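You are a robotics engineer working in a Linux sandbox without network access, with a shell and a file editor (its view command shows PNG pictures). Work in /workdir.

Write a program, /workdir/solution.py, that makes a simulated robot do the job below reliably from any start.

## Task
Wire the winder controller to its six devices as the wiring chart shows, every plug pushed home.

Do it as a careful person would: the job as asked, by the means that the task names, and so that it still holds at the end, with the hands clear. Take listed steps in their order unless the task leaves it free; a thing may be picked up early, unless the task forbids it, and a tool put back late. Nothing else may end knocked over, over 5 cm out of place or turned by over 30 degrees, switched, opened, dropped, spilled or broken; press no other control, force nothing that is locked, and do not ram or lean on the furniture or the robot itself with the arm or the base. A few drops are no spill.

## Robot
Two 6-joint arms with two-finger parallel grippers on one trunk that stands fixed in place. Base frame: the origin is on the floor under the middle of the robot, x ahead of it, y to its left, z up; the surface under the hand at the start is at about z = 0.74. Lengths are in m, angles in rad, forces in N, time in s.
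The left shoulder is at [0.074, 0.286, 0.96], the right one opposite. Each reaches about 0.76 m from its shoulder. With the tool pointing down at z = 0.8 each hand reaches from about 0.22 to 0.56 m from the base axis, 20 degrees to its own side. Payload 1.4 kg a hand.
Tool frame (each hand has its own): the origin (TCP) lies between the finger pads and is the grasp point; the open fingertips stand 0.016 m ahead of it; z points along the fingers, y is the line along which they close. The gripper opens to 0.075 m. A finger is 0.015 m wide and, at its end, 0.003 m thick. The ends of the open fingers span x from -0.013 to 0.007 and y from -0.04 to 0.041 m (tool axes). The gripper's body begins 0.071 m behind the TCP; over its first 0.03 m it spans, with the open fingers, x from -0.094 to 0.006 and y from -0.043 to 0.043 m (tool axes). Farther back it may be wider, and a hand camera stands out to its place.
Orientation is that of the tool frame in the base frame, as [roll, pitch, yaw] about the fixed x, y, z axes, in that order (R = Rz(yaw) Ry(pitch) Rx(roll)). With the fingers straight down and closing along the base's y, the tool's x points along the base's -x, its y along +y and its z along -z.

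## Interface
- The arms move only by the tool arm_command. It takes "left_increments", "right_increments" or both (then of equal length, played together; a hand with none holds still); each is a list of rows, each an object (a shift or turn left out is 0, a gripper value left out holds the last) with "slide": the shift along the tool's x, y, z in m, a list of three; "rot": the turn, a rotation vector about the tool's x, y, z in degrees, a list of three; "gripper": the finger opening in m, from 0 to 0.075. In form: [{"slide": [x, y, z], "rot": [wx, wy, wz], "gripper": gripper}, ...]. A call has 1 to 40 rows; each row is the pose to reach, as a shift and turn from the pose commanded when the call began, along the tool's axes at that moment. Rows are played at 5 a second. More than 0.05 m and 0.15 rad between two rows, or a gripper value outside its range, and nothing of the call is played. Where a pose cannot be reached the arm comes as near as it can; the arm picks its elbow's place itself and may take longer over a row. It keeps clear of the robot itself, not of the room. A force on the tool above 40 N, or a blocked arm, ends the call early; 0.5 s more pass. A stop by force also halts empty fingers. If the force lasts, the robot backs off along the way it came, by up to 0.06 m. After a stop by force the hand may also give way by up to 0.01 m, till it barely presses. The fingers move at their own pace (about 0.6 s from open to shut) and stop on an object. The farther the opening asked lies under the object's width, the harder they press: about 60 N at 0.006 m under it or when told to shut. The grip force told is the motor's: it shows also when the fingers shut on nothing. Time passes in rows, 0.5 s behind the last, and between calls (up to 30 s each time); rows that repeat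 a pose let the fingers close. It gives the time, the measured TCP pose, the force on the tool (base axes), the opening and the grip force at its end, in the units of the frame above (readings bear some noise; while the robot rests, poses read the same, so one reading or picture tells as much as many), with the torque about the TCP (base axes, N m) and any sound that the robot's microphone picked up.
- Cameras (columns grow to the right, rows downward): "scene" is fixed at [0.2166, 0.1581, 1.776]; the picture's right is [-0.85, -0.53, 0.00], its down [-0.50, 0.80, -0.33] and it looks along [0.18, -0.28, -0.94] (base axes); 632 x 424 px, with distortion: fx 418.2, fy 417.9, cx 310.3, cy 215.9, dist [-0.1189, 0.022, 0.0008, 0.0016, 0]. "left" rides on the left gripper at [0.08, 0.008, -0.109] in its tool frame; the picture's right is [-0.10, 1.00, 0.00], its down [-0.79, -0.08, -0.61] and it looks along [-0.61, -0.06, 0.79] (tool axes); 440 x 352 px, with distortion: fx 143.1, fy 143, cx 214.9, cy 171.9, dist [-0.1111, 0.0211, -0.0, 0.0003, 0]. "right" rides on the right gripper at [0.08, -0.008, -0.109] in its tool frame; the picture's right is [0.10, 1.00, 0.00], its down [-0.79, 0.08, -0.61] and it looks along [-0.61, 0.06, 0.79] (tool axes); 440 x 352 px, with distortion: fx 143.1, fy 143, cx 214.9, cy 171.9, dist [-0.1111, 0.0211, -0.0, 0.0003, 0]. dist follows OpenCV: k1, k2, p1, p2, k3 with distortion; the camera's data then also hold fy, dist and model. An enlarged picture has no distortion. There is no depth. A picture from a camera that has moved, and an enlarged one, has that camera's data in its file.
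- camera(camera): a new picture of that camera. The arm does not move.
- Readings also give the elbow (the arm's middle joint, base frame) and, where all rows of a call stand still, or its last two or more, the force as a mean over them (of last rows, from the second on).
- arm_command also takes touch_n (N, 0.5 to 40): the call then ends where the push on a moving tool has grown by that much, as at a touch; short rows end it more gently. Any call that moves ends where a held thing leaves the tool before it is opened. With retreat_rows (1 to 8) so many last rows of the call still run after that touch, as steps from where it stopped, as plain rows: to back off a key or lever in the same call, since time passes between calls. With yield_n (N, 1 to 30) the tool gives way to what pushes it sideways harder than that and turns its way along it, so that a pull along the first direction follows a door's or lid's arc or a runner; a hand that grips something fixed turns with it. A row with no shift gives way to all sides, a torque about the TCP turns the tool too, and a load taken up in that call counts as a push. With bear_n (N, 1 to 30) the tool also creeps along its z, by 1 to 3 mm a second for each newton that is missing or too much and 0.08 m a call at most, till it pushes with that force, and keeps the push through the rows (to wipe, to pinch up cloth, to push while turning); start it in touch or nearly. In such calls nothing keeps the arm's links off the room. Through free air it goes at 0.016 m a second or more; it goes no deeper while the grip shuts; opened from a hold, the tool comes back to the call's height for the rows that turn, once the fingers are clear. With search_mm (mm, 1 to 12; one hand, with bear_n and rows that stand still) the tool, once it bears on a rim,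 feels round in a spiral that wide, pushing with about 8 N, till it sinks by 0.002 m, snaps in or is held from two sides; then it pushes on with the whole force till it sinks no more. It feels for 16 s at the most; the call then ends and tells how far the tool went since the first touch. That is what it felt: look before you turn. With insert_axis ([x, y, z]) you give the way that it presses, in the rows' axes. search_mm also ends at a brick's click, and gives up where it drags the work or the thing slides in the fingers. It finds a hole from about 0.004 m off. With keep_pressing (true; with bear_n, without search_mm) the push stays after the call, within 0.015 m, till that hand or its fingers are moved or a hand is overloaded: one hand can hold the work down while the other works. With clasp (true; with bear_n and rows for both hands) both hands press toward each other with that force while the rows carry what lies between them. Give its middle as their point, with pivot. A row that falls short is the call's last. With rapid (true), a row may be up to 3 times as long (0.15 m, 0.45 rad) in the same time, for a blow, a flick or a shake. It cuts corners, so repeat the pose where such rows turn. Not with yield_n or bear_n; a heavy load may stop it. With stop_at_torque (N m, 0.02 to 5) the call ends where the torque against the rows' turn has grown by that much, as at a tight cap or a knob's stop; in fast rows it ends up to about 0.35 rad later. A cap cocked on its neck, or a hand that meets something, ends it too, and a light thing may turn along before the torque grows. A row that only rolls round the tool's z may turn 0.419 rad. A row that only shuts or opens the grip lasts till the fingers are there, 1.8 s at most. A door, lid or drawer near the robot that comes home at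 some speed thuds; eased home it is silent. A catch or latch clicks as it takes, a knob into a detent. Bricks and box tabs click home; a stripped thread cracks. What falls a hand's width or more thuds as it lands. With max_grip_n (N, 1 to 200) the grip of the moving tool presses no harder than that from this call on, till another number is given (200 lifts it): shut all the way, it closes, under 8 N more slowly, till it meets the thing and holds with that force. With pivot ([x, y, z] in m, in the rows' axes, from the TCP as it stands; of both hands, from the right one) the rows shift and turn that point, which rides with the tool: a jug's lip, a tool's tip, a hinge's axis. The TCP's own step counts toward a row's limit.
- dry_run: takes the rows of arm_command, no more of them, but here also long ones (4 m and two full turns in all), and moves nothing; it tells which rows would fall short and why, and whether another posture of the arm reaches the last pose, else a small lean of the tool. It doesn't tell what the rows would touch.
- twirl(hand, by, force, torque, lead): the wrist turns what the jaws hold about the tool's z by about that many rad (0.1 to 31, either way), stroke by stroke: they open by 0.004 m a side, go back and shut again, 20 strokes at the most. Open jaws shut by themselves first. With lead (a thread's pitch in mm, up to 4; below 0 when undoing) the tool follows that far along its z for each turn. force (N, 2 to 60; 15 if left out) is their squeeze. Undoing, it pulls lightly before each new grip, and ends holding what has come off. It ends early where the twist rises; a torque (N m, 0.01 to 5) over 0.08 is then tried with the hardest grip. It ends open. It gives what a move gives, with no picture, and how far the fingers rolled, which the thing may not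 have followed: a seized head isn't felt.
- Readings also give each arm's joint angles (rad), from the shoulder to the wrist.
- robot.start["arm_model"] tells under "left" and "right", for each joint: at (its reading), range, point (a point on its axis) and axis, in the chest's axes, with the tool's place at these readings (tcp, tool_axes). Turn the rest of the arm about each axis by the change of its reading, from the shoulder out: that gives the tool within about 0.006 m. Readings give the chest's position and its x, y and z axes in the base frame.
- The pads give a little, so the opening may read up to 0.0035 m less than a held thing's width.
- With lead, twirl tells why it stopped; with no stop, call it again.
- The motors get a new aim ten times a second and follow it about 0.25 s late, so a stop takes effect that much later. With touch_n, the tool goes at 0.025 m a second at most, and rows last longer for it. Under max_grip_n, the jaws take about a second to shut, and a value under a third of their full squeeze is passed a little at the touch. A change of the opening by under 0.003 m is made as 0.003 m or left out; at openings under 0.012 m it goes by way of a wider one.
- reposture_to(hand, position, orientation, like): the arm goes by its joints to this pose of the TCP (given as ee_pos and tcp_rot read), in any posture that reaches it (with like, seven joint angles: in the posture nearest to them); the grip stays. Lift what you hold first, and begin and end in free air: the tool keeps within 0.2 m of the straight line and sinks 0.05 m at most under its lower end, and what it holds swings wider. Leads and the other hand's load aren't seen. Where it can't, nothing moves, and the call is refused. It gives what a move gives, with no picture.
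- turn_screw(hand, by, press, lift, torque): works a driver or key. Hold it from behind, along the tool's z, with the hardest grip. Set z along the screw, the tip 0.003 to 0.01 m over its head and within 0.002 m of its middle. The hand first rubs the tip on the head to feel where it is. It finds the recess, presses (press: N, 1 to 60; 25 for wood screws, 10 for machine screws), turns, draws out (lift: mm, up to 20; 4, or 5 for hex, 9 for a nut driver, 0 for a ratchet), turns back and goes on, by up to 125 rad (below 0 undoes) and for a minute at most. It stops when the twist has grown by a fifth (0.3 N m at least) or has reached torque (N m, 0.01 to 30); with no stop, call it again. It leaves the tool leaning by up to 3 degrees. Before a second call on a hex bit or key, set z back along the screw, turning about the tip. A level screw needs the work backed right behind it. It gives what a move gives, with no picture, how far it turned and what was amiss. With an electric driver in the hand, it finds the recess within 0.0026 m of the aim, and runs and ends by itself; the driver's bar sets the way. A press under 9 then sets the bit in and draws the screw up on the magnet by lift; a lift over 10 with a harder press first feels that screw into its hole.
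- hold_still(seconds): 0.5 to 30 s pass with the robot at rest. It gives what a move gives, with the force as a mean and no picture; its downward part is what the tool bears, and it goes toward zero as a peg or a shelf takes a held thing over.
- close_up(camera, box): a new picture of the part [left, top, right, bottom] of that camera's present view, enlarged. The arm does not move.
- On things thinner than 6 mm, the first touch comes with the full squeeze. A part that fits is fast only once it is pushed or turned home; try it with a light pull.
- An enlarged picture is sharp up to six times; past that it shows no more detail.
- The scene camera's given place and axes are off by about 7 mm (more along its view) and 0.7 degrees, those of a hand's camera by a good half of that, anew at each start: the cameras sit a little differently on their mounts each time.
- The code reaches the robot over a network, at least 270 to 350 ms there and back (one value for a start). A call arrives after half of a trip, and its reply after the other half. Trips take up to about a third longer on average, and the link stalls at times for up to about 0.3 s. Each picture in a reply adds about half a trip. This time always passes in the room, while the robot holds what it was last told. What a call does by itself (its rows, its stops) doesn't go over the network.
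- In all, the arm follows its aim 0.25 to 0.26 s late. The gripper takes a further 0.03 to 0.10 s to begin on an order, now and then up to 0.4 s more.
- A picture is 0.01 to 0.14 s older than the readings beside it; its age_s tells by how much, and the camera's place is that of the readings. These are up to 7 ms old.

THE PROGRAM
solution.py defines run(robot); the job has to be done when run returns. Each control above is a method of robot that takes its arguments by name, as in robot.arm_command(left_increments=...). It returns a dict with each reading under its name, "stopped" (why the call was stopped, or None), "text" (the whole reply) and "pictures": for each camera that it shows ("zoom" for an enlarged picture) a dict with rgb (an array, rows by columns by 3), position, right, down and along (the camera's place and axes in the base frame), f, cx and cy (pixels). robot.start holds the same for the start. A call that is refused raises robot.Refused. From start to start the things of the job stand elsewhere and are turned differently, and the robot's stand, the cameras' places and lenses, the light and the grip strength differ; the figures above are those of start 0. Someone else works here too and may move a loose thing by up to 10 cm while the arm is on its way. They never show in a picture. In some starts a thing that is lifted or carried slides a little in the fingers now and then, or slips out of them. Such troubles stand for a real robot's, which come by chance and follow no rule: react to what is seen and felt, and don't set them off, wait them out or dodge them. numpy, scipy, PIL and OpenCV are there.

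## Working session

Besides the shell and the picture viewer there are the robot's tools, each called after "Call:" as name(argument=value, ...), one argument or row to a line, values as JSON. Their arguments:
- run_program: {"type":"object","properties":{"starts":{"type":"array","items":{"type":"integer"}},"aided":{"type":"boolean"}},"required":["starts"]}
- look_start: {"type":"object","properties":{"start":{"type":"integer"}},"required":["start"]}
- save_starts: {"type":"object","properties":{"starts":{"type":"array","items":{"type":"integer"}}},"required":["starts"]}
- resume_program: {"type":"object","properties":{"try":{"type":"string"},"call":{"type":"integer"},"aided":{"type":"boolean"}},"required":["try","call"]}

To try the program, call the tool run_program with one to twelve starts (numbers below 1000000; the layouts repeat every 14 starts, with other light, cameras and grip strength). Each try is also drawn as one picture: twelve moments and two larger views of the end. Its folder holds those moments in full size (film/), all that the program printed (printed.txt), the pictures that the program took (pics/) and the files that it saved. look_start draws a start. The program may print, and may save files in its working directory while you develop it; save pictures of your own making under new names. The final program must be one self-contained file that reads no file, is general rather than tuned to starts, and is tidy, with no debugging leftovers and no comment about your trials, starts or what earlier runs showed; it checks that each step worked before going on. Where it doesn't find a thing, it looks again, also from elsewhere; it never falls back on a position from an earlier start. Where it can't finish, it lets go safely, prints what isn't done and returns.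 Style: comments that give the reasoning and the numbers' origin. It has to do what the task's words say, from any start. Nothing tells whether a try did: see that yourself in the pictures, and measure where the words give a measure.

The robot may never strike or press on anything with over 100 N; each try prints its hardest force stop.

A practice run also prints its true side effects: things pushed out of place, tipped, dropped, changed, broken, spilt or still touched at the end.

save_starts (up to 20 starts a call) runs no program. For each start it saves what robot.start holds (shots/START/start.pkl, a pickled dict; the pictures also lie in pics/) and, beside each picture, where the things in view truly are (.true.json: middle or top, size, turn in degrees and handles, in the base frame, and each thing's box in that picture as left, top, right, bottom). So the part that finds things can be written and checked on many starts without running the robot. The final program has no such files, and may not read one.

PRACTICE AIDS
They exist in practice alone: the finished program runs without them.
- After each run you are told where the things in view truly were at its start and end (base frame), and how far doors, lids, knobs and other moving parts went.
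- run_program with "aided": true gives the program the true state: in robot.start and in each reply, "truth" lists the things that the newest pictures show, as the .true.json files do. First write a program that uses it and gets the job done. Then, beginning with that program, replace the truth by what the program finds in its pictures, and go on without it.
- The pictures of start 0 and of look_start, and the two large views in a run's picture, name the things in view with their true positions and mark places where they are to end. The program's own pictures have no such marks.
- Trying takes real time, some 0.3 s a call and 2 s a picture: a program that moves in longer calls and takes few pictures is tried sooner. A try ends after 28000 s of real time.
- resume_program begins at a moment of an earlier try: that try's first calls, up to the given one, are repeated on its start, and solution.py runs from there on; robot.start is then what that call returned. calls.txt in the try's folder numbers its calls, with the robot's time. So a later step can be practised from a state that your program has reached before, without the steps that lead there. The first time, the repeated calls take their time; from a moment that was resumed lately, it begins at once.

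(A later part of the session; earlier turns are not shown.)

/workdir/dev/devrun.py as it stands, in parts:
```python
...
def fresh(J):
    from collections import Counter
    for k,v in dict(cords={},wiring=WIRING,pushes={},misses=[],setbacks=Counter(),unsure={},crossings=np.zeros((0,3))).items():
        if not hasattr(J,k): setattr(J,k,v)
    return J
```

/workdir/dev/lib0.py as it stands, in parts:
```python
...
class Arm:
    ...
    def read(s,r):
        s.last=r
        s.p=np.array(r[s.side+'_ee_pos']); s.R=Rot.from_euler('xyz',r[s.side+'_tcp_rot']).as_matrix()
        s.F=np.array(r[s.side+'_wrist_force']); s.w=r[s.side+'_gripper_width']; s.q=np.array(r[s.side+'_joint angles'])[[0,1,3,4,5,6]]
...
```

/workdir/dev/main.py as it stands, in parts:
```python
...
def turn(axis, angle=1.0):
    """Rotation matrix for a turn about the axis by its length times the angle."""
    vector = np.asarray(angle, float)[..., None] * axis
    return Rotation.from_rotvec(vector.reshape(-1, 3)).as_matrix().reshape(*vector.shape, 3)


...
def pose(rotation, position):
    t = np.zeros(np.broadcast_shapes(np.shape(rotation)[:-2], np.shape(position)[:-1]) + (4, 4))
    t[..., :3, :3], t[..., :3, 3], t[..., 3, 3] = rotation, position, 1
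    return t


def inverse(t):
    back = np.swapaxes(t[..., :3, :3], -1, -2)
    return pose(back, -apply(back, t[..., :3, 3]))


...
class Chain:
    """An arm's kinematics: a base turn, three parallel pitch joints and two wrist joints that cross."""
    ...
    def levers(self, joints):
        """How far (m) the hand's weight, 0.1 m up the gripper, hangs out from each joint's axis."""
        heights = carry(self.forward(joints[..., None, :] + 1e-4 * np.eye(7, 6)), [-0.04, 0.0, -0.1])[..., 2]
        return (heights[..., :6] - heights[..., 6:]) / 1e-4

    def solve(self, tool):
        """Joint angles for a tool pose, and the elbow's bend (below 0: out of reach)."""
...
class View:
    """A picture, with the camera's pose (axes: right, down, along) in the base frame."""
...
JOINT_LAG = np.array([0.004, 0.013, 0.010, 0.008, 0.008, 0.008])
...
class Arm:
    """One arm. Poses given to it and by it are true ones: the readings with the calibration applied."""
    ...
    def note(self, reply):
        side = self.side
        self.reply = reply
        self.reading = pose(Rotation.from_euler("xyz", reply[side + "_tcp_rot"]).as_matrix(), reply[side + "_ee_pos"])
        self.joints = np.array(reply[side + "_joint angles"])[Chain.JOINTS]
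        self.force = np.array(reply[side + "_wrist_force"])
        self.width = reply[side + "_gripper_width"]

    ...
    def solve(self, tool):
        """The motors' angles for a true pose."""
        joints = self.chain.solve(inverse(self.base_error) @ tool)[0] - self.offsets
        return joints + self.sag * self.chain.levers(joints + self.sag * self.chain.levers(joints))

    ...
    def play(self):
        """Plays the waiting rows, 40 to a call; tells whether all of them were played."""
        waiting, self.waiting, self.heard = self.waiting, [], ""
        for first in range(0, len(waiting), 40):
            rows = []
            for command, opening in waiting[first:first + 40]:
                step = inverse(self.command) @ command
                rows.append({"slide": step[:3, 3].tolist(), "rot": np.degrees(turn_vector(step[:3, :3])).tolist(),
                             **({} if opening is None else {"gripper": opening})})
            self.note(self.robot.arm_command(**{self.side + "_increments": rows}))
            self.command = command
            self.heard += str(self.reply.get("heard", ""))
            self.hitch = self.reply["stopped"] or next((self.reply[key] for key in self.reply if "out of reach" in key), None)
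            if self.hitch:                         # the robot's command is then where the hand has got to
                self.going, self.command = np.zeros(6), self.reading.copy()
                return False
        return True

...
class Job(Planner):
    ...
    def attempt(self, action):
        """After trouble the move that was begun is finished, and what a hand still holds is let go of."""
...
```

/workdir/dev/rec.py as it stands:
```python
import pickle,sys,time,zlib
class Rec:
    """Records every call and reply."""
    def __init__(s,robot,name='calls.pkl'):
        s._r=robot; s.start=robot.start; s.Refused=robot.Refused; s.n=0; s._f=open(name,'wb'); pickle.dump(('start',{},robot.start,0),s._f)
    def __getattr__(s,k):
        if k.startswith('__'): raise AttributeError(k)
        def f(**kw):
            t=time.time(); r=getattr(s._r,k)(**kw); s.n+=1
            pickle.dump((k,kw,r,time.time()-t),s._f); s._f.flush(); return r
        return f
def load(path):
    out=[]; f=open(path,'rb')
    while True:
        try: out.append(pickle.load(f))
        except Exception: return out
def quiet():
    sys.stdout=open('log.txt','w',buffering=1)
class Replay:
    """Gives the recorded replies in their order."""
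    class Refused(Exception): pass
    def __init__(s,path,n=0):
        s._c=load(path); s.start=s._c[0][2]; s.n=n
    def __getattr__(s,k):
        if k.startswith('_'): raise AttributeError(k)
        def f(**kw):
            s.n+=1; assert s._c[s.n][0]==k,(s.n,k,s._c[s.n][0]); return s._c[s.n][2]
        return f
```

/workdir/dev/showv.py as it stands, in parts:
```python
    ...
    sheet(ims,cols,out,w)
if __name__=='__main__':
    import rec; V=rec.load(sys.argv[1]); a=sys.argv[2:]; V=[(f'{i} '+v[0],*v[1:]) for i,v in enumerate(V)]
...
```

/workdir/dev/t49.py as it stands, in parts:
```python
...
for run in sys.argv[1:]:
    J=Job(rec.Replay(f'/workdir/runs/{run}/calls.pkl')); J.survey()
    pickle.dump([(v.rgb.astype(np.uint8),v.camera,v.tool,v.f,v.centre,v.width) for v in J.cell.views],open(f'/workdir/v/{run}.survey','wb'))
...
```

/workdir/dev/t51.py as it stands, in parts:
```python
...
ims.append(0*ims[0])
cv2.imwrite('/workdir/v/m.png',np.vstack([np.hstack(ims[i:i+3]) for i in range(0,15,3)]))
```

```bash
cd /workdir/dev; cat > t52.py <<'E'
from devrun import *
import matplotlib; matplotlib.use('Agg'); import matplotlib.pyplot as plt
def track(run):
    C=rec.load(f'/workdir/runs/{run}/calls.pkl'); S=C[0][2]; out={}
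    for side in ('left','right'):
        ch=Chain(S,side); rd=lambda r:pose(Rotation.from_euler('xyz',r[side+'_tcp_rot']).as_matrix(),r[side+'_ee_pos'])
        cmd=rd(S); L=[]; qc=ch.solve(cmd)[0]; back=np.zeros(6)
        for n,(k,kw,r,_) in enumerate(C[1:],1):
            if k!='arm_command': continue
            rows=kw.get(side+'_increments')
            if r['stopped']: cmd=rd(r); qc=ch.solve(cmd)[0]; continue
            if not rows: continue
            P=np.array([cmd@pose(turn(np.radians(x['rot'])),x['slide']) for x in rows]); Q=ch.solve(P)[0]; cmd=P[-1]
            for q in Q: back=np.clip(back+(q-qc)/JOINT_LAG,-1,1); qc=q
            jq=ch.solve(rd(r))[0]
            L.append(np.r_[n,len(rows),qc-jq,back,ch.levers(jq),r[side+'_gripper_width']])
        out[side]=np.array(L)
    return out
if __name__=='__main__':
    runs=sys.argv[1:]
    fig,ax=plt.subplots(2*len(runs),6,figsize=(18,4*len(runs)))
    for i,run in enumerate(runs):
        for s,(side,L) in enumerate(track(run).items()):
            for j in range(6):
                a=ax[2*i+s,j]; a.scatter(L[:,14+j] if j in(1,2,3) else L[:,0],L[:,2+j]*1000,c=L[:,8+j],cmap='coolwarm',s=10,vmin=-1,vmax=1); a.set_ylim(-40,40); a.grid(); a.set_title(f'{run[-7:]} {side} j{j}',fontsize=8)
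    plt.tight_layout(); plt.savefig('/workdir/v/m.png',dpi=90)
E
python t52.py 023_start15 023_start18 024_start17 024_start24
```

```text
Traceback (most recent call last):
  File "/workdir/dev/t52.py", line 2, in <module>
    import matplotlib; matplotlib.use('Agg'); import matplotlib.pyplot as plt
    ^^^^^^^^^^^^^^^^^
ModuleNotFoundError: No module named 'matplotlib'
```

View /workdir/v/m.png

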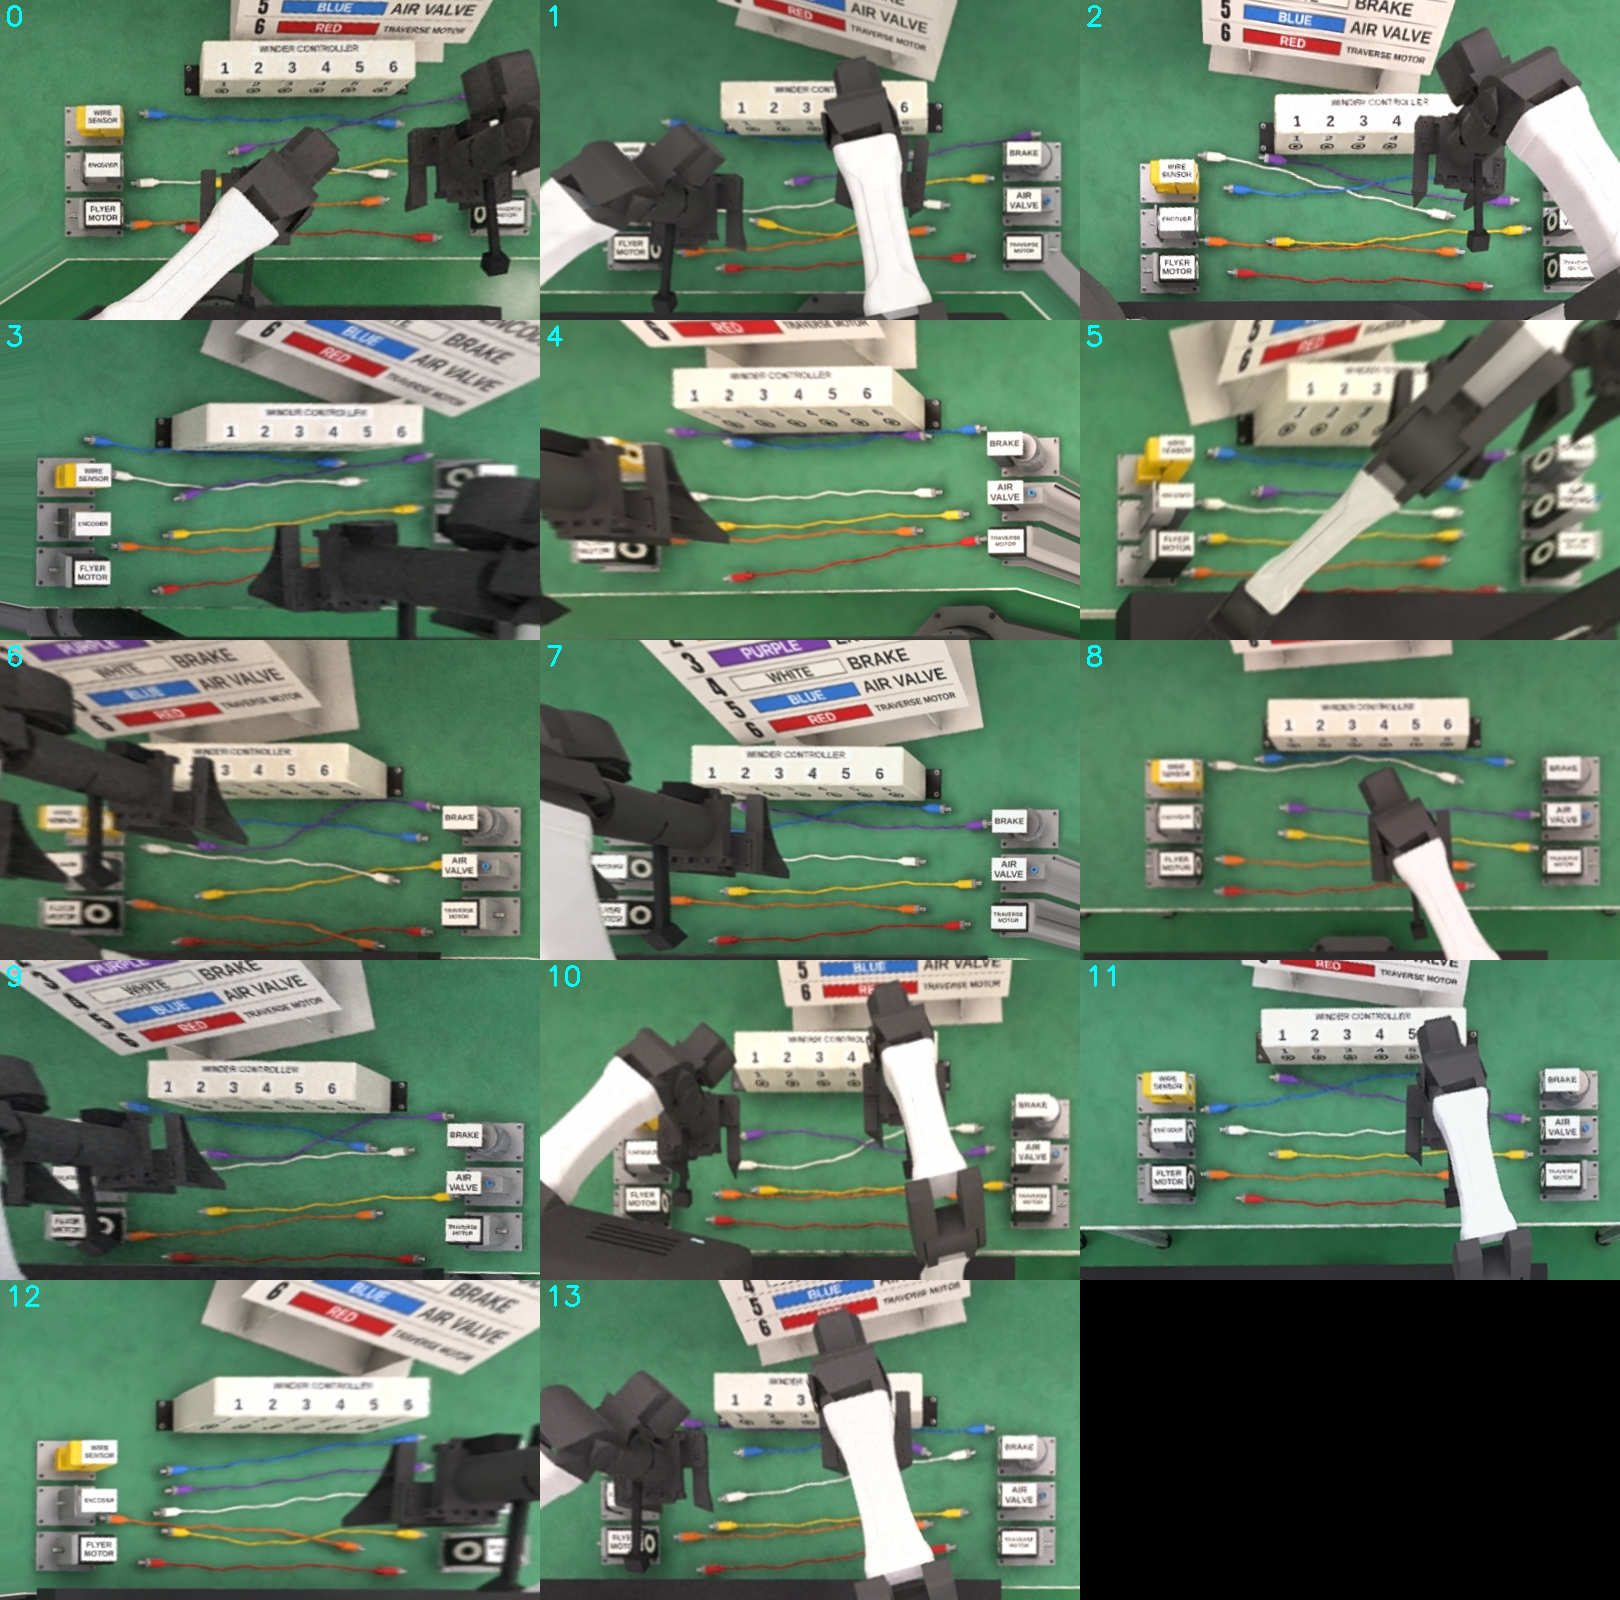

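```bash
cd /workdir/dev; python - <<'E'
s=open('t52.py').read()
s=s.replace("import matplotlib; matplotlib.use('Agg'); import matplotlib.pyplot as plt\n","")
s=s[:s.index("if __name__")]+'''if __name__=='__main__':
    rows=[]
    for run in sys.argv[1:]:
        for side,L in track(run).items():
            row=[]
            for j in range(6):
                im=np.full((200,270,3),255,np.uint8); X=L[:,14+j] if j in(1,2,3) else L[:,0]
                for v in range(-30,31,10): cv2.line(im,(0,100-3*v),(270,100-3*v),(200,200,200) if v else (0,0,0),1)
                for x,y,b in zip(10+250*(X-X.min())/(np.ptp(X)+1e-9),L[:,2+j]*1000,L[:,8+j]):
                    cv2.circle(im,(int(x),int(np.clip(100-3*y,0,199))),2,(0,0,255) if b>.9 else (255,0,0) if b<-.9 else (0,180,0),-1)
                cv2.putText(im,f'{run[-7:]} {side} j{j} {X.min():.2f}..{X.max():.2f}',(3,12),0,0.4,(0,0,0),1); im[:,-1]=0; im[-1]=0; row.append(im)
            rows.append(np.hstack(row))
    cv2.imwrite('/workdir/v/m.png',np.vstack(rows))
'''
open('t52.py','w').write(s)
E
python t52.py 023_start15 023_start18 024_start17 024_start24
```

```text
(no output)
```

View /workdir/v/m.png

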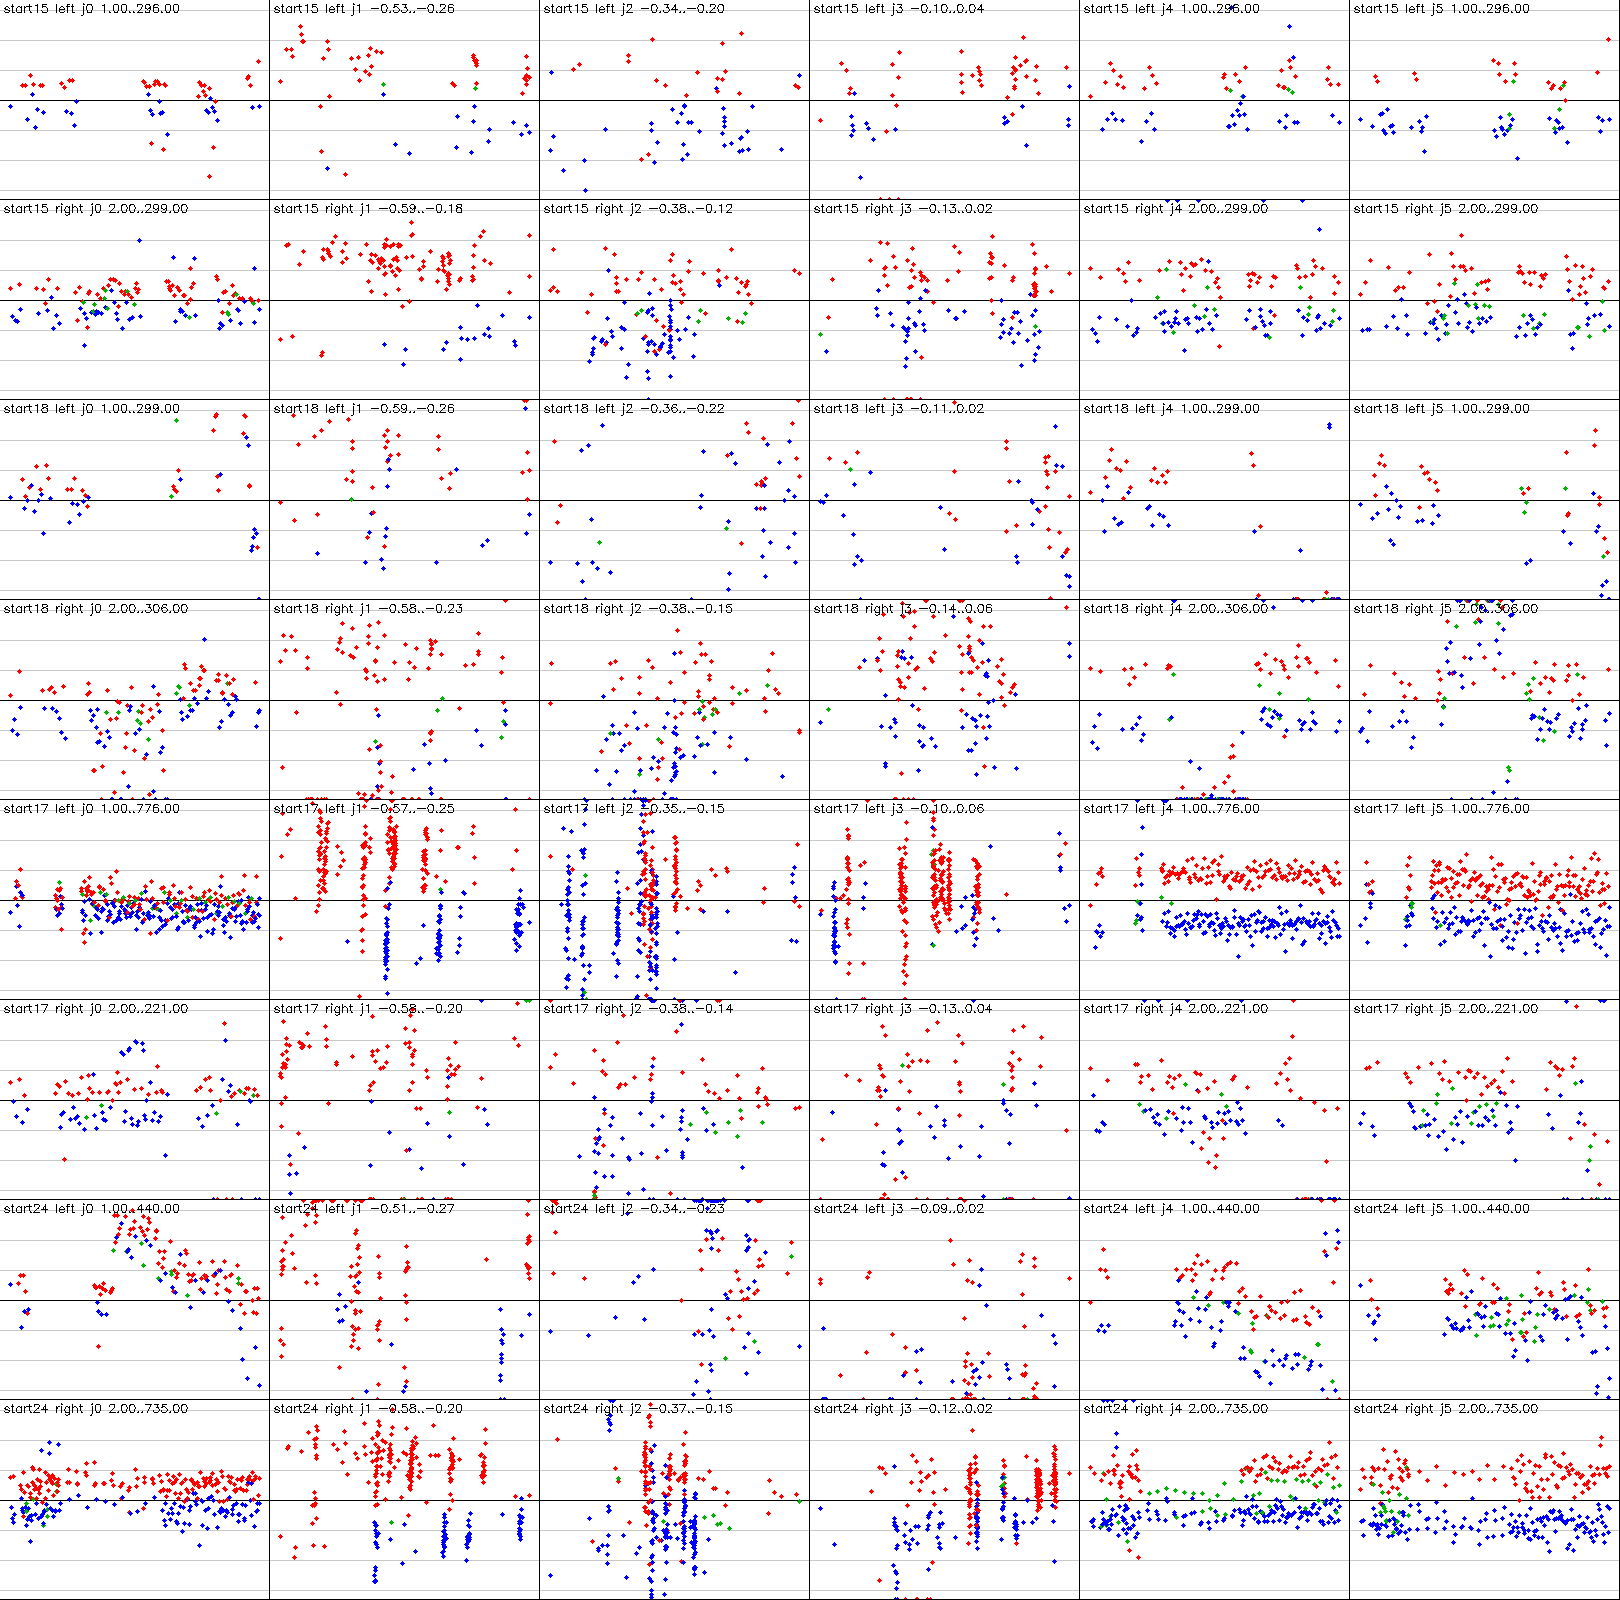

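```bash
cd /workdir/dev; cat > t53.py <<'E'
from devrun import *
C=rec.load('/workdir/runs/024_start17/calls.pkl'); S=C[0][2]; side='left'; ch=Chain(S,side)
rd=lambda r:pose(Rotation.from_euler('xyz',r[side+'_tcp_rot']).as_matrix(),r[side+'_ee_pos'])
mount=inverse(rd(S))@View(S['pictures'][side]).camera
cmd=rd(S)
for n,(k,kw,r,_) in enumerate(C[1:],1):
    if k=='arm_command' and kw.get('left_increments'):
        x=kw['left_increments'][-1]; cmd=cmd@pose(turn(np.radians(x['rot'])),x['slide'])
        if 300<n<440 and abs(r['left_joint angles'][0]-C[302][2].get('left_joint angles',[0])[0] )<10:
            q=np.array(r['left_joint angles'])[Chain.JOINTS]; nx=C[n+1][2]
            q2=ch.solve(View(nx['pictures']['zoom']).camera@inverse(mount))[0] if C[n+1][0]=='close_up' else q*0
            print(n,len(kw['left_increments']),np.round(q,2),'cmd-q',np.round((ch.solve(cmd)[0]-q)*1000),'ik-q',np.round((ch.solve(rd(r))[0]-q)*1000),'pic-q',np.round((q2-q)*1000))
E
python t53.py | sort -k3,4 -s | head -60
```

```text
438 12 [0.13 0.66 0.89 1.39 1.61 0.09] cmd-q [ -1. -15.   2.  -4. -14.  -8.] ik-q [-1. -3.  7. -5.  0. -1.] pic-q [-2. -1.  2. -1. -1. -1.]
384 12 [0.14 0.64 0.92 1.36 1.61 0.09] cmd-q [ -2. -19.   3.   1. -14.  -3.] ik-q [-1. -2.  6. -4. -0.  1.] pic-q [-4.  1.  2. -1. -1. -1.]
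402 12 [0.14 0.64 0.91 1.39 1.61 0.09] cmd-q [ -2.  17. -22.  10. -12.  -1.] ik-q [ 0. -4.  9. -5.  2.  0.] pic-q [-4.  0.  2. -0.  1. -1.]
330 12 [0.14 0.65 0.92 1.38 1.61 0.1 ] cmd-q [ -7.  -9.  11.  -2. -11.  -9.] ik-q [-0. -1.  4. -2.  1. -1.] pic-q [-1. -1.  2. -0. -1. -1.]
348 12 [0.14 0.65 0.9  1.39 1.61 0.09] cmd-q [ -4.   6.   1.  -2. -10.  -4.] ik-q [-2. -3.  5. -2.  1.  0.] pic-q [-4. -1.  3. -1.  1.  0.]
366 12 [0.14 0.65 0.89 1.4  1.61 0.1 ] cmd-q [ -3.   9.  -3.  -1. -11.  -7.] ik-q [-1. -3.  4. -1. -0. -0.] pic-q [-4. -0.  0.  1.  0. -1.]
312 12 [0.14 0.66 0.91 1.36 1.61 0.09] cmd-q [ -5. -35.  19.   4. -14. -11.] ik-q [-1. -3.  6. -2.  1. -0.] pic-q [-6. -1.  1.  1.  1. -1.]
420 12 [0.14 0.68 0.86 1.4  1.61 0.09] cmd-q [  2. -15.  26.  -5. -11.  -4.] ik-q [-1. -3.  4. -2.  0. -2.] pic-q [-4. -3.  4. -1.  1. -1.]
416 6 [0.53 0.37 1.27 1.34 1.67 0.48] cmd-q [ -3. -18.   3.   3.   5.  11.] ik-q [-1. -2.  4. -2.  0. -1.] pic-q [-2. -0.  3.  3. -0.  3.]
326 6 [0.53 0.38 1.26 1.35 1.67 0.48] cmd-q [  2. -26.  16.  -2.   7.  11.] ik-q [ 0. -2.  2. -3. -1. -1.] pic-q [-1. -2.  3.  1. -1. -1.]
344 6 [0.54 0.37 1.26 1.35 1.67 0.48] cmd-q [ -4. -22.  20.  -3.   6.   8.] ik-q [-0. -3.  4. -3.  0.  0.] pic-q [-2. -1.  4. -2. -1. -1.]
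380 6 [0.54 0.37 1.26 1.34 1.67 0.49] cmd-q [ -2. -20.   6.   5.   6.   7.] ik-q [-0. -1.  2.  0. -1.  0.] pic-q [-1. -1.  3. -1. -2. -0.]
434 6 [0.54 0.37 1.27 1.34 1.67 0.49] cmd-q [ -5. -17.   1.   6.   4.   5.] ik-q [-1. -2.  3. -1.  1.  0.] pic-q [-2. -2.  3. -1.  1. -1.]
308 6 [0.54 0.38 1.25 1.35 1.67 0.48] cmd-q [ -2. -21.   8.  -1.   8.  10.] ik-q [-1. -2.  2. -1.  2.  1.] pic-q [-3. -1.  0.  0. -1. -1.]
362 6 [0.54 0.38 1.25 1.35 1.67 0.48] cmd-q [ -4. -28.  20.  -2.   5.   9.] ik-q [-1. -0.  1.  1.  1.  0.] pic-q [-2.  1.  1.  0.  0. -0.]
398 6 [0.54 0.38 1.25 1.36 1.67 0.49] cmd-q [ -4. -28.  20.  -8.   8.   3.] ik-q [-1.  1.  1.  0. -0.  1.] pic-q [-2.  0.  2. -1. -2. -1.]
332 9 [0.67 0.05 1.74 1.38 1.89 1.67] cmd-q [ 13. -16.  10.   5.  10.  17.] ik-q [-1.  0.  1. -0. -1. -1.] pic-q [-2. -2.  3.  0. -2.  2.]
314 9 [0.68 0.04 1.72 1.41 1.89 1.67] cmd-q [ 12. -23.  24.  -2.   7.  16.] ik-q [-0. -1.  2. -0.  1.  0.] pic-q [-1. -2.  6. -4. -2. -2.]
422 9 [0.68 0.05 1.74 1.38 1.89 1.68] cmd-q [ 11. -14.   6.   7.   9.  13.] ik-q [ 2. -1.  1.  1.  1.  2.] pic-q [-2. -4.  5. -4. -1. -3.]
350 9 [0.68 0.06 1.73 1.38 1.89 1.68] cmd-q [  3. -15.  17.  -5.  11.   9.] ik-q [-2.  1.  0.  1.  0. -1.] pic-q [-2. -1.  4. -2. -1. -2.]
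368 9 [0.68 0.07 1.72 1.38 1.89 1.67] cmd-q [  4. -24.  25.  -8.  11.  11.] ik-q [ 0. -2.  1. -0.  0.  0.] pic-q [-1. -3.  5. -3. -2. -0.]
404 9 [0.68 0.07 1.72 1.39 1.89 1.68] cmd-q [  3. -15.  15.  -4.   9.   7.] ik-q [ 0. -1.  2. -1.  0. -1.] pic-q [-2. -1.  3. -4. -1. -3.]
386 9 [0.69 0.05 1.72 1.4  1.89 1.69] cmd-q [  3. -15.  13.  -3.  12.   4.] ik-q [-2.  1. -1.  1. -2.  0.] pic-q [-3. -1.  3. -4. -2. -3.]
324 8 [0.81 0.5  1.15 1.13 1.61 0.07] cmd-q [ 2.  5.  6. -3. -3. -4.] ik-q [-0.  0. -0.  1. -0.  1.] pic-q [ 0. -1.  3. -0.  1.  1.]
306 8 [0.82 0.5  1.16 1.13 1.61 0.08] cmd-q [-3.  7. -8.  6. -6. -9.] ik-q [-2. -1.  3. -0. -0. -1.] pic-q [-2. -1.  1.  3. -1. -3.]
360 8 [0.82 0.5  1.16 1.13 1.62 0.07] cmd-q [-2.  3.  7. -2. -9. -9.] ik-q [-2. -2.  4. -2. -0.  0.] pic-q [-1. -2.  4. -2.  1.  1.]
378 8 [0.82 0.5  1.15 1.13 1.61 0.07] cmd-q [ 1.  5.  1.  1. -7. -5.] ik-q [-0. -1.  3. -1. -2.  1.] pic-q [-1.  1.  4.  1. -0. -2.]
432 8 [0.82 0.5  1.15 1.13 1.61 0.07] cmd-q [-1.  8. -1.  2. -9. -3.] ik-q [-0. -2.  3. -1.  0. -2.] pic-q [-1. -1.  2. -0.  1. -1.]
342 8 [0.82 0.51 1.14 1.14 1.61 0.07] cmd-q [-0. -3. 12. -6. -5. -5.] ik-q [ 0. -3.  2. -2.  1.  1.] pic-q [-1. -0. -0. -0.  0. -1.]
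396 8 [0.82 0.51 1.14 1.14 1.61 0.07] cmd-q [-1.  3.  4.  2. -4. -4.] ik-q [-1. -3.  5. -3. -0.  0.] pic-q [-1. -1.  2.  0.  1.  2.]
414 8 [0.82 0.51 1.15 1.13 1.61 0.07] cmd-q [-4.  2. 10. -8. -7. -8.] ik-q [-1. -3.  4. -3. -1. -0.] pic-q [-1. -2.  2. -1.  1.  0.]
430 6 [1.07 0.63 1.04 1.28 2.04 1.16] cmd-q [ -0. -16.   7.   4.  -3.  14.] ik-q [-1. -3.  6. -3.  1. -0.] pic-q [-2. -1.  3.  3. -1.  0.]
376 6 [1.07 0.64 1.03 1.28 2.04 1.17] cmd-q [ -1. -23.  10.   2.  -2.  10.] ik-q [-1. -1.  0. -1. -2. -0.] pic-q [-2. -3.  4.  2. -2. -1.]
394 6 [1.07 0.64 1.04 1.27 2.03 1.16] cmd-q [ -1. -20.   6.   6.  -1.   6.] ik-q [-1. -1.  3. -2. -1. -1.] pic-q [-1. -1.  3. -2. -0. -1.]
340 6 [1.07 0.65 1.01 1.3  2.04 1.17] cmd-q [  1. -30.  23.  -3.  -4.   7.] ik-q [-0. -3.  6. -4. -0. -1.] pic-q [-1. -2.  3. -2. -1. -0.]
304 6 [1.08 0.64 1.01 1.3  2.04 1.17] cmd-q [ -2. -20.  12.  -2.  -0.  10.] ik-q [ 0. -1.  3. -1. -0.  1.] pic-q [-1. -2.  5. -3. -1. -1.]
322 6 [1.08 0.65 1.02 1.3  2.04 1.18] cmd-q [ -3. -25.  12.  -8.  -3.   7.] ik-q [-0. -2.  3. -2. -1. -0.] pic-q [-1.  0.  1. -2. -2. -1.]
358 6 [1.08 0.65 1.01 1.3  2.04 1.17] cmd-q [ -0. -32.  28.  -6.   0.  10.] ik-q [-1. -1.  1.  0.  1.  1.] pic-q [-2. -2.  4. -1. -1. -0.]
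412 6 [1.08 0.65 1.01 1.3  2.04 1.18] cmd-q [ -3. -25.  20. -10.  -4.   7.] ik-q [-1.  0.  0.  1. -1. -0.] pic-q [-2. -2.  5. -2. -2. -1.]
320 5 [1.13 0.82 0.73 0.95 1.95 0.45] cmd-q [ 2.  6.  1. -3. 19.  8.] ik-q [-1. -5.  7. -5. -1. -1.] pic-q [-1. -2.  1. -0.  0. -1.]
338 5 [1.13 0.83 0.69 0.97 1.96 0.46] cmd-q [-1.  2.  9. -3. 11.  3.] ik-q [-0. -1.  4. -1. -1. -1.] pic-q [-0. -0.  2. -0. -1. -1.]
374 5 [1.13 0.83 0.7  0.96 1.95 0.45] cmd-q [-1. -1. 12. -6. 13.  7.] ik-q [ 0.  2. -2.  4.  1.  2.] pic-q [-1. -0.  0.  2. -1. -0.]
410 5 [1.13 0.83 0.69 0.98 1.95 0.45] cmd-q [  4.  15. -11.   0.  18.  14.] ik-q [-1. -1.  3.  0. -2. -0.] pic-q [-1. -0. -1.  2. -1. -0.]
428 5 [1.13 0.83 0.7  0.96 1.95 0.46] cmd-q [ -1.  -9.  34. -18.  13.   3.] ik-q [-1. -2.  5. -1. -1.  1.] pic-q [-1.  0.  1.  0. -1. -0.]
302 5 [1.13 0.84 0.69 0.97 1.94 0.45] cmd-q [  3.   8. -12.   7.  19.   9.] ik-q [-0. -3.  9. -7.  1.  1.] pic-q [-1. -2.  4. -3. -0.  0.]
356 5 [1.13 0.84 0.69 0.97 1.94 0.45] cmd-q [ 1.  2.  8. -6. 20.  9.] ik-q [-0. -2.  6. -2.  1. -0.] pic-q [-1.  0.  1.  1.  1. -1.]
392 5 [1.14 0.83 0.7  0.97 1.96 0.46] cmd-q [ -4.  -8.  33. -18.   7.   3.] ik-q [ 1. -3.  6. -3.  2.  1.] pic-q [-0. -0.  1.  1. -0. -0.]
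352 9 [1.15 0.47 1.19 1.36 1.78 1.09] cmd-q [ 6.  2. -1.  0. -3. -7.] ik-q [ 0. -1.  3.  0. -1.  1.] pic-q [ 1. -2.  3. -2. -0.  1.]
370 9 [1.15 0.47 1.18 1.37 1.79 1.09] cmd-q [  7.  -6.  17. -11.  -3.  -6.] ik-q [-0. -1.  2. -1. -0.  1.] pic-q [ 1.  0.  2. -2. -2. -0.]
316 9 [1.16 0.46 1.19 1.37 1.78 1.1 ] cmd-q [12. 12. -7. -5. -3. -3.] ik-q [ 0. -2.  5. -4.  1.  0.] pic-q [ 0. -1.  2. -2. -1.  0.]
334 9 [1.16 0.46 1.19 1.37 1.78 1.09] cmd-q [  9.  11. -16.   6.   1.  -5.] ik-q [ 0. -1.  1.  0. -0. -0.] pic-q [-0. -1.  2. -2. -1.  0.]
388 9 [1.16 0.47 1.19 1.37 1.79 1.09] cmd-q [  4.   5.  -2.  -5.  -5. -10.] ik-q [-1. -0.  0.  1.  0.  1.] pic-q [-1.  1. -1. -2. -1.  1.]
406 9 [1.16 0.48 1.17 1.38 1.78 1.1 ] cmd-q [  3.  -4.  13.  -7.  -4. -15.] ik-q [-0. -1.  4. -2.  2.  1.] pic-q [-1. -1.  2. -2. -2. -0.]
424 9 [1.16 0.48 1.17 1.38 1.78 1.09] cmd-q [ 7.  3. -3.  4. -2. -4.] ik-q [ 1. -0.  3. -1.  0.  2.] pic-q [ 2. -2.  5. -3. -0.  1.]
408 10 [1.23 0.71 0.9  0.83 1.68 0.1 ] cmd-q [  7.  14. -15.  -5.  -0.  -8.] ik-q [ 0. -1.  6. -3.  2.  1.] pic-q [ 1.  1. -1. -0.  2. -1.]
354 10 [1.23 0.72 0.86 0.86 1.69 0.1 ] cmd-q [  6.   8.   2. -21.  -4.  -7.] ik-q [ 0. -1.  5. -3.  0.  1.] pic-q [0. 0. 2. 0. 1. 0.]
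372 10 [1.23 0.72 0.88 0.85 1.69 0.1 ] cmd-q [  4.  -2.  12. -24.  -2.  -6.] ik-q [-0. -2.  3. -1. -0.  1.] pic-q [ 0. -0.  0.  1.  1.  1.]
336 10 [1.23 0.74 0.84 0.87 1.68 0.1 ] cmd-q [  5.   3.   5. -18.   4.  -8.] ik-q [-0. -1.  2.  0.  1.  0.] pic-q [-1. -1.  3. -3.  3. -0.]
390 10 [1.23 0.74 0.84 0.86 1.68 0.1 ] cmd-q [  5.  -6.  22. -29.  -5.  -7.] ik-q [-0. -2.  4. -1. -0.  1.] pic-q [-0.  2. -1. -3.  2. -2.]
426 10 [1.24 0.74 0.82 0.88 1.69 0.1 ] cmd-q [  0.  -8.  33. -42.  -8.  -8.] ik-q [-1. -1.  1. -0. -1.  0.] pic-q [-1. -1. -0.  1.  0.  1.]
```

```bash
cd /workdir/dev; cat > t54.py <<'E'
from devrun import *
import main
run,c,n=sys.argv[1],sys.argv[2],int(sys.argv[3])
R=rec.Replay(f'/workdir/runs/{run}/calls.pkl',n)
J=fresh(ck.load(f'/workdir/runs/{run}/{c}.ck',R)); main.DEBUG=lambda *a,**k:None
op=Arm.play
def play(s):
    k=len(s.waiting); j0=s.joints.copy(); g0=getattr(s,'g0',s.going*0); c0=s.chain.solve(s.command)[0]; ok=op(s); s.g0=s.going.copy()
    if k: print('      ',R.n,k,'aim-q',np.round((s.aim-s.joints)*1000),'moved',np.round((s.joints-j0)*1000),'cmd',np.round((s.chain.solve(s.command)[0]-c0)*1000),'going',np.round(s.going,1))
    return ok
Arm.play=play
J.attempt(J.step)
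E
python t54.py 024_start17 s4 87 2>&1 | grep -v rank | cut -c1-220
```

```text
       88 13 aim-q [ -4.  27. -50.  36.  -2.  -7.] moved [ 377. -287. -333.  855. -147.  173.] cmd [ 374. -247. -392.  935. -219.  184.] going [ 1.  1. -1.  1. -1.  1.]
       90 8 aim-q [-0. -8.  9. -3. -4. -3.] moved [-871. -347.  481.  128. -249. -583.] cmd [-881. -358.  496.  119. -256. -600.] going [-1.  1. -1.  1. -1. -1.]
Connection purple right cost 8.5 [ 40.   0. -12.] False ('left', 1) [0.43  0.109] 116 spot [ 0.4262 -0.1731  0.7483] t 204.7
       92 16 aim-q [-10.  18. -31.  27.  -3. -11.] moved [  435.   714.  -302.  -807.  -670. -1246.] cmd [  435.   734.  -335.  -778.  -676. -1260.] going [ 1.  1. -1.  1. -1. -1.]
  plug [426.4 110.9 749.6] moved [-3.3  1.4  1.5]
       94 6 aim-q [  4.  -3.   5. -17.  11.   8.] moved [   7.   40.   58. -111.   43.   66.] cmd [  13.   36.   93. -150.   67.   87.] going [ 1.  1.  1. -1.  1.  1.]
       95 5 aim-q [  4.  -3.   9. -17.  12.   1.] moved [  0.  14.   0. -18.   0.   7.] cmd [  0.  15.   3. -18.   0.   0.] going [ 1.  1.  1. -1.  1.  1.]
  down [-0.2 -1.4  0.1] short -0.6 width 15.1 
       97 49 aim-q [  1.   9. -15.  -2.   9.   3.] moved [ 329.   38. -181. -153.  384.  394.] cmd [ 326.   50. -225. -122.  382.  396.] going [ 1.  1. -1.  1.  1.  1.]
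  in hand [ 1.1 -0.1 -0.1] [-0.  -0.2 -0.6] 0.78 0.0149
  socket [0.  1.8 2.2] 0.91 depth -8.3
       99 2 aim-q [  1.   1. -21.  18.   1.  -2.] moved [  7.  25. -39.  14.   7.   0.] cmd [  9.  21. -44.  22.  10.   0.] going [ 1.   1.  -1.   1.   1.   0.8]
  before: tip [-4.6  0.2 -5.3] rot [ 0.2  0.  -0.1] F [-8.6  4.2  0.4]  
       100 29 aim-q [ -2.  19.  -8. -40.  -0.  -2.] moved [  14.   43. -136.  117.    9.    9.] cmd [  25.   29. -131.   25.  -14.   -9.] going [ 0.9 -1.   1.  -1.   1.  -1. ]
  drive 24: tip [3.7 4.6 1.7] rot [ 0.9  1.5 -0.1] F [ 5.6 -6.1  1.1]  
       101 19 aim-q [ -4.  29. -29. -27.   2.   0.] moved [  2. -10.  21. -13.  -2.  -2.] cmd [ 0. -0.  0. -0.  0.  0.] going [ 0.9 -1.   1.  -1.   1.  -1. ]
  drive 29: tip [3.4 6.2 3.4] rot [0.9 1.3 0.3] F [-3.3  0.6 -0.2]  
       102 9 aim-q [  6.   2.  -3. -24. -13.  -6.] moved [-19. -21.  71. -50.   9.  -1.] cmd [-41. -13.  92.  30.  15.  11.] going [-1.  1. -1.  1. -1.  1.]
  pull 2: tip [-6.4 -1.1 -4.5] rot [ 0.4  1.6 -0.8] F [-11.2   7.8   0.3]  
       103 1 aim-q [  7. -20.   1. -12.   1.   6.] moved [ -9. -16.  70. -47. -19. -18.] cmd [ -5. -65.  97. -79. -18. -28.] going [-1. -1.  1. -1. -1. -1.]
  in hand [-0.2  0.2  0.1] [ 0.  -0.1  0.6] 0.83 0.0149
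  socket [ 0. -2.  1.] 0.92 depth -13.5
       105 2 aim-q [  2.  16. -13.  11.  -5.  -1.] moved [  9.  -8. -43.   3.  15.  19.] cmd [ 18.  25. -58.  17.  24.  32.] going [ 1.  1. -1.  1.  1.  1.]
  before: tip [-2.4 -3.9  7.5] rot [-0.6 -0.7 -0.3] F [-9.   3.8 -0.5]  
       106 29 aim-q [ -3.  26.  -3. -55.  -4.  -1.] moved [  17.   52. -135.  126.    6.    9.] cmd [  27.   46. -124.   18.  -20.   -8.] going [ 0.9 -1.   1.  -1.   1.  -1. ]
  drive 24: tip [3.6 5.2 6.7] rot [ 0.9  1.6 -0. ] F [-2.9  0.7 -0.2]  
       107 19 aim-q [ -2.  45. -47. -18.   5.   6.] moved [ -1. -19.  44. -37.  -9.  -7.] cmd [ 0.  0. -0.  0.  0.  0.] going [ 0.9 -1.   1.  -1.   1.  -1. ]
  drive 29: tip [3.1 6.5 7.4] rot [0.6 0.8 0.5] F [-4.8  1.2 -0.2]  
       108 9 aim-q [  7.  16. -24.  -5.  -9.  -8.] moved [-18. -21.  77. -61.   9.   7.] cmd [-41. -15.  95.  29.  15.  10.] going [-1.  1. -1.  1. -1.  1.]
  pull 2: tip [-5.3 -1.1  0.7] rot [ 0.1  0.7 -0.9] F [-10.5   7.1   1. ]  
       109 1 aim-q [  1. -19.   1. -12.  -0.   7.] moved [ -2.  -2.  49. -28. -14. -21.] cmd [ -5. -48.  73. -57. -16. -31.] going [-1. -1.  1. -1. -1. -1.]
  in hand [0.1 0.  0.2] [ 0.  -0.9  0.3] 0.80 0.0149
  socket [ 0.   0.  -0.2] 0.91 depth -10.9
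       111 2 aim-q [  3.  29. -36.  22.   1.   1.] moved [  6. -12. -41.  19.  14.  14.] cmd [ 18.  33. -76.  43.  29.  30.] going [ 1.  1. -1.  1.  1.  1.]
  before: tip [-4.2 -2.1  8.3] rot [-0.4 -0.8 -0.1] F [-2.4  0.2  0.1]  
       112 28 aim-q [  3.  22. -23. -15.  -6.   5.] moved [  12.   73. -144.  100.   14.    5.] cmd [  28.   63. -155.   31.  -15.   -7.] going [ 0.9 -1.   1.  -1.   1.  -1. ]
  drive 24: tip [ 3.8 -0.8  2.9] rot [ 0.2  0.8 -0.3] F [-6.9  1.3  1.8]  
       113 19 aim-q [  3.  22. -19. -20.  -2.  10.] moved [ 0.  0. -4.  5. -4. -5.] cmd [-0.  0.  0.  0. -0. -0.] going [ 0.9 -1.   1.  -1.   1.  -1. ]
  drive 29: tip [3.8 0.3 2.8] rot [0.2 0.9 0. ] F [-11.    3.2   0.1]  
       114 9 aim-q [  6.   5. -13.  -2. -12.  -4.] moved [-12. -33.  93. -66.   5.   7.] cmd [-40. -14.  94.  29.  16.  11.] going [-1.  1. -1.  1. -1.  1.]
  pull 2: tip [-3.9 -3.  -2.4] rot [-0.1  0.8 -0.8] F [-11.6   6.6   1.2]  
       115 1 aim-q [  4. -17. -10.  -4.   5.   5.] moved [ -6. -19.  80. -37. -22. -16.] cmd [ -5. -66.  95. -61. -19. -27.] going [-1. -1.  1. -1. -1. -1.]
  in hand [-0.1  0.1 -0.3] [-0.   0.9  0.1] 0.89 0.0149
  socket [ 0.  -0.4 -0.2] 0.91 depth -13.1
       117 2 aim-q [ 2. 15. -4.  0.  1. -3.] moved [  4. -18. -26. -14.  -2.  14.] cmd [ 16.  14. -30. -11.   4.  27.] going [ 1.  1. -1.  1. -0.  1.]
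  before: tip [-2.3 -2.7  7.8] rot [-0.2 -0.5 -0.2] F [-9.8  5.7  1. ]  
       118 29 aim-q [  2.  31. -32. -19.   6.   8.] moved [ 12.  46. -96.  79.   3.  -1.] cmd [  27.   43. -112.    4.   -6.  -10.] going [ 0.9 -1.   1.  -1.   1.  -1. ]
  drive 24: tip [3.4 2.8 4.6] rot [0.6 0.9 0.3] F [-11.9   4.    2.2]  
       119 19 aim-q [ -0.  38. -47.  -8.  -0.   7.] moved [  2.  -7.  15. -11.   6.   1.] cmd [ 0.  0.  0.  0. -0.  0.] going [ 0.9 -1.   1.  -1.   1.  -1. ]
  drive 29: tip [3.  3.5 4.2] rot [0.4 0.9 0.2] F [-8.5  3.6 -0.1]  
       120 9 aim-q [  9.  -2.  -2. -21. -13.   0.] moved [-19. -11.  56. -36.   7.  -1.] cmd [-41. -15.  96.  28.  15.  10.] going [-1.  1. -1.  1. -1.  1.]
  pull 2: tip [-7.6 -4.1 -5.5] rot [ 0.1  1.5 -0.9] F [-11.2   7.2   0.7]  
       121 2 aim-q [  2. -10.   2. -14.  -2.   3.] moved [-12. -77. 164. -86. -23. -18.] cmd [ -12. -115.  187. -115.  -27.  -32.] going [-1. -1.  1. -1. -1. -1.]
       122 16 aim-q [ 2. -1.  8. -6. -8. -1.] moved [ 29. -94. 105. -26. 400. 742.] cmd [ 35. -85.  91.  -1. 407. 749.] going [-0.  -1.  -1.   1.   0.4  0.2]
Trouble: the purple plug did not go home
```

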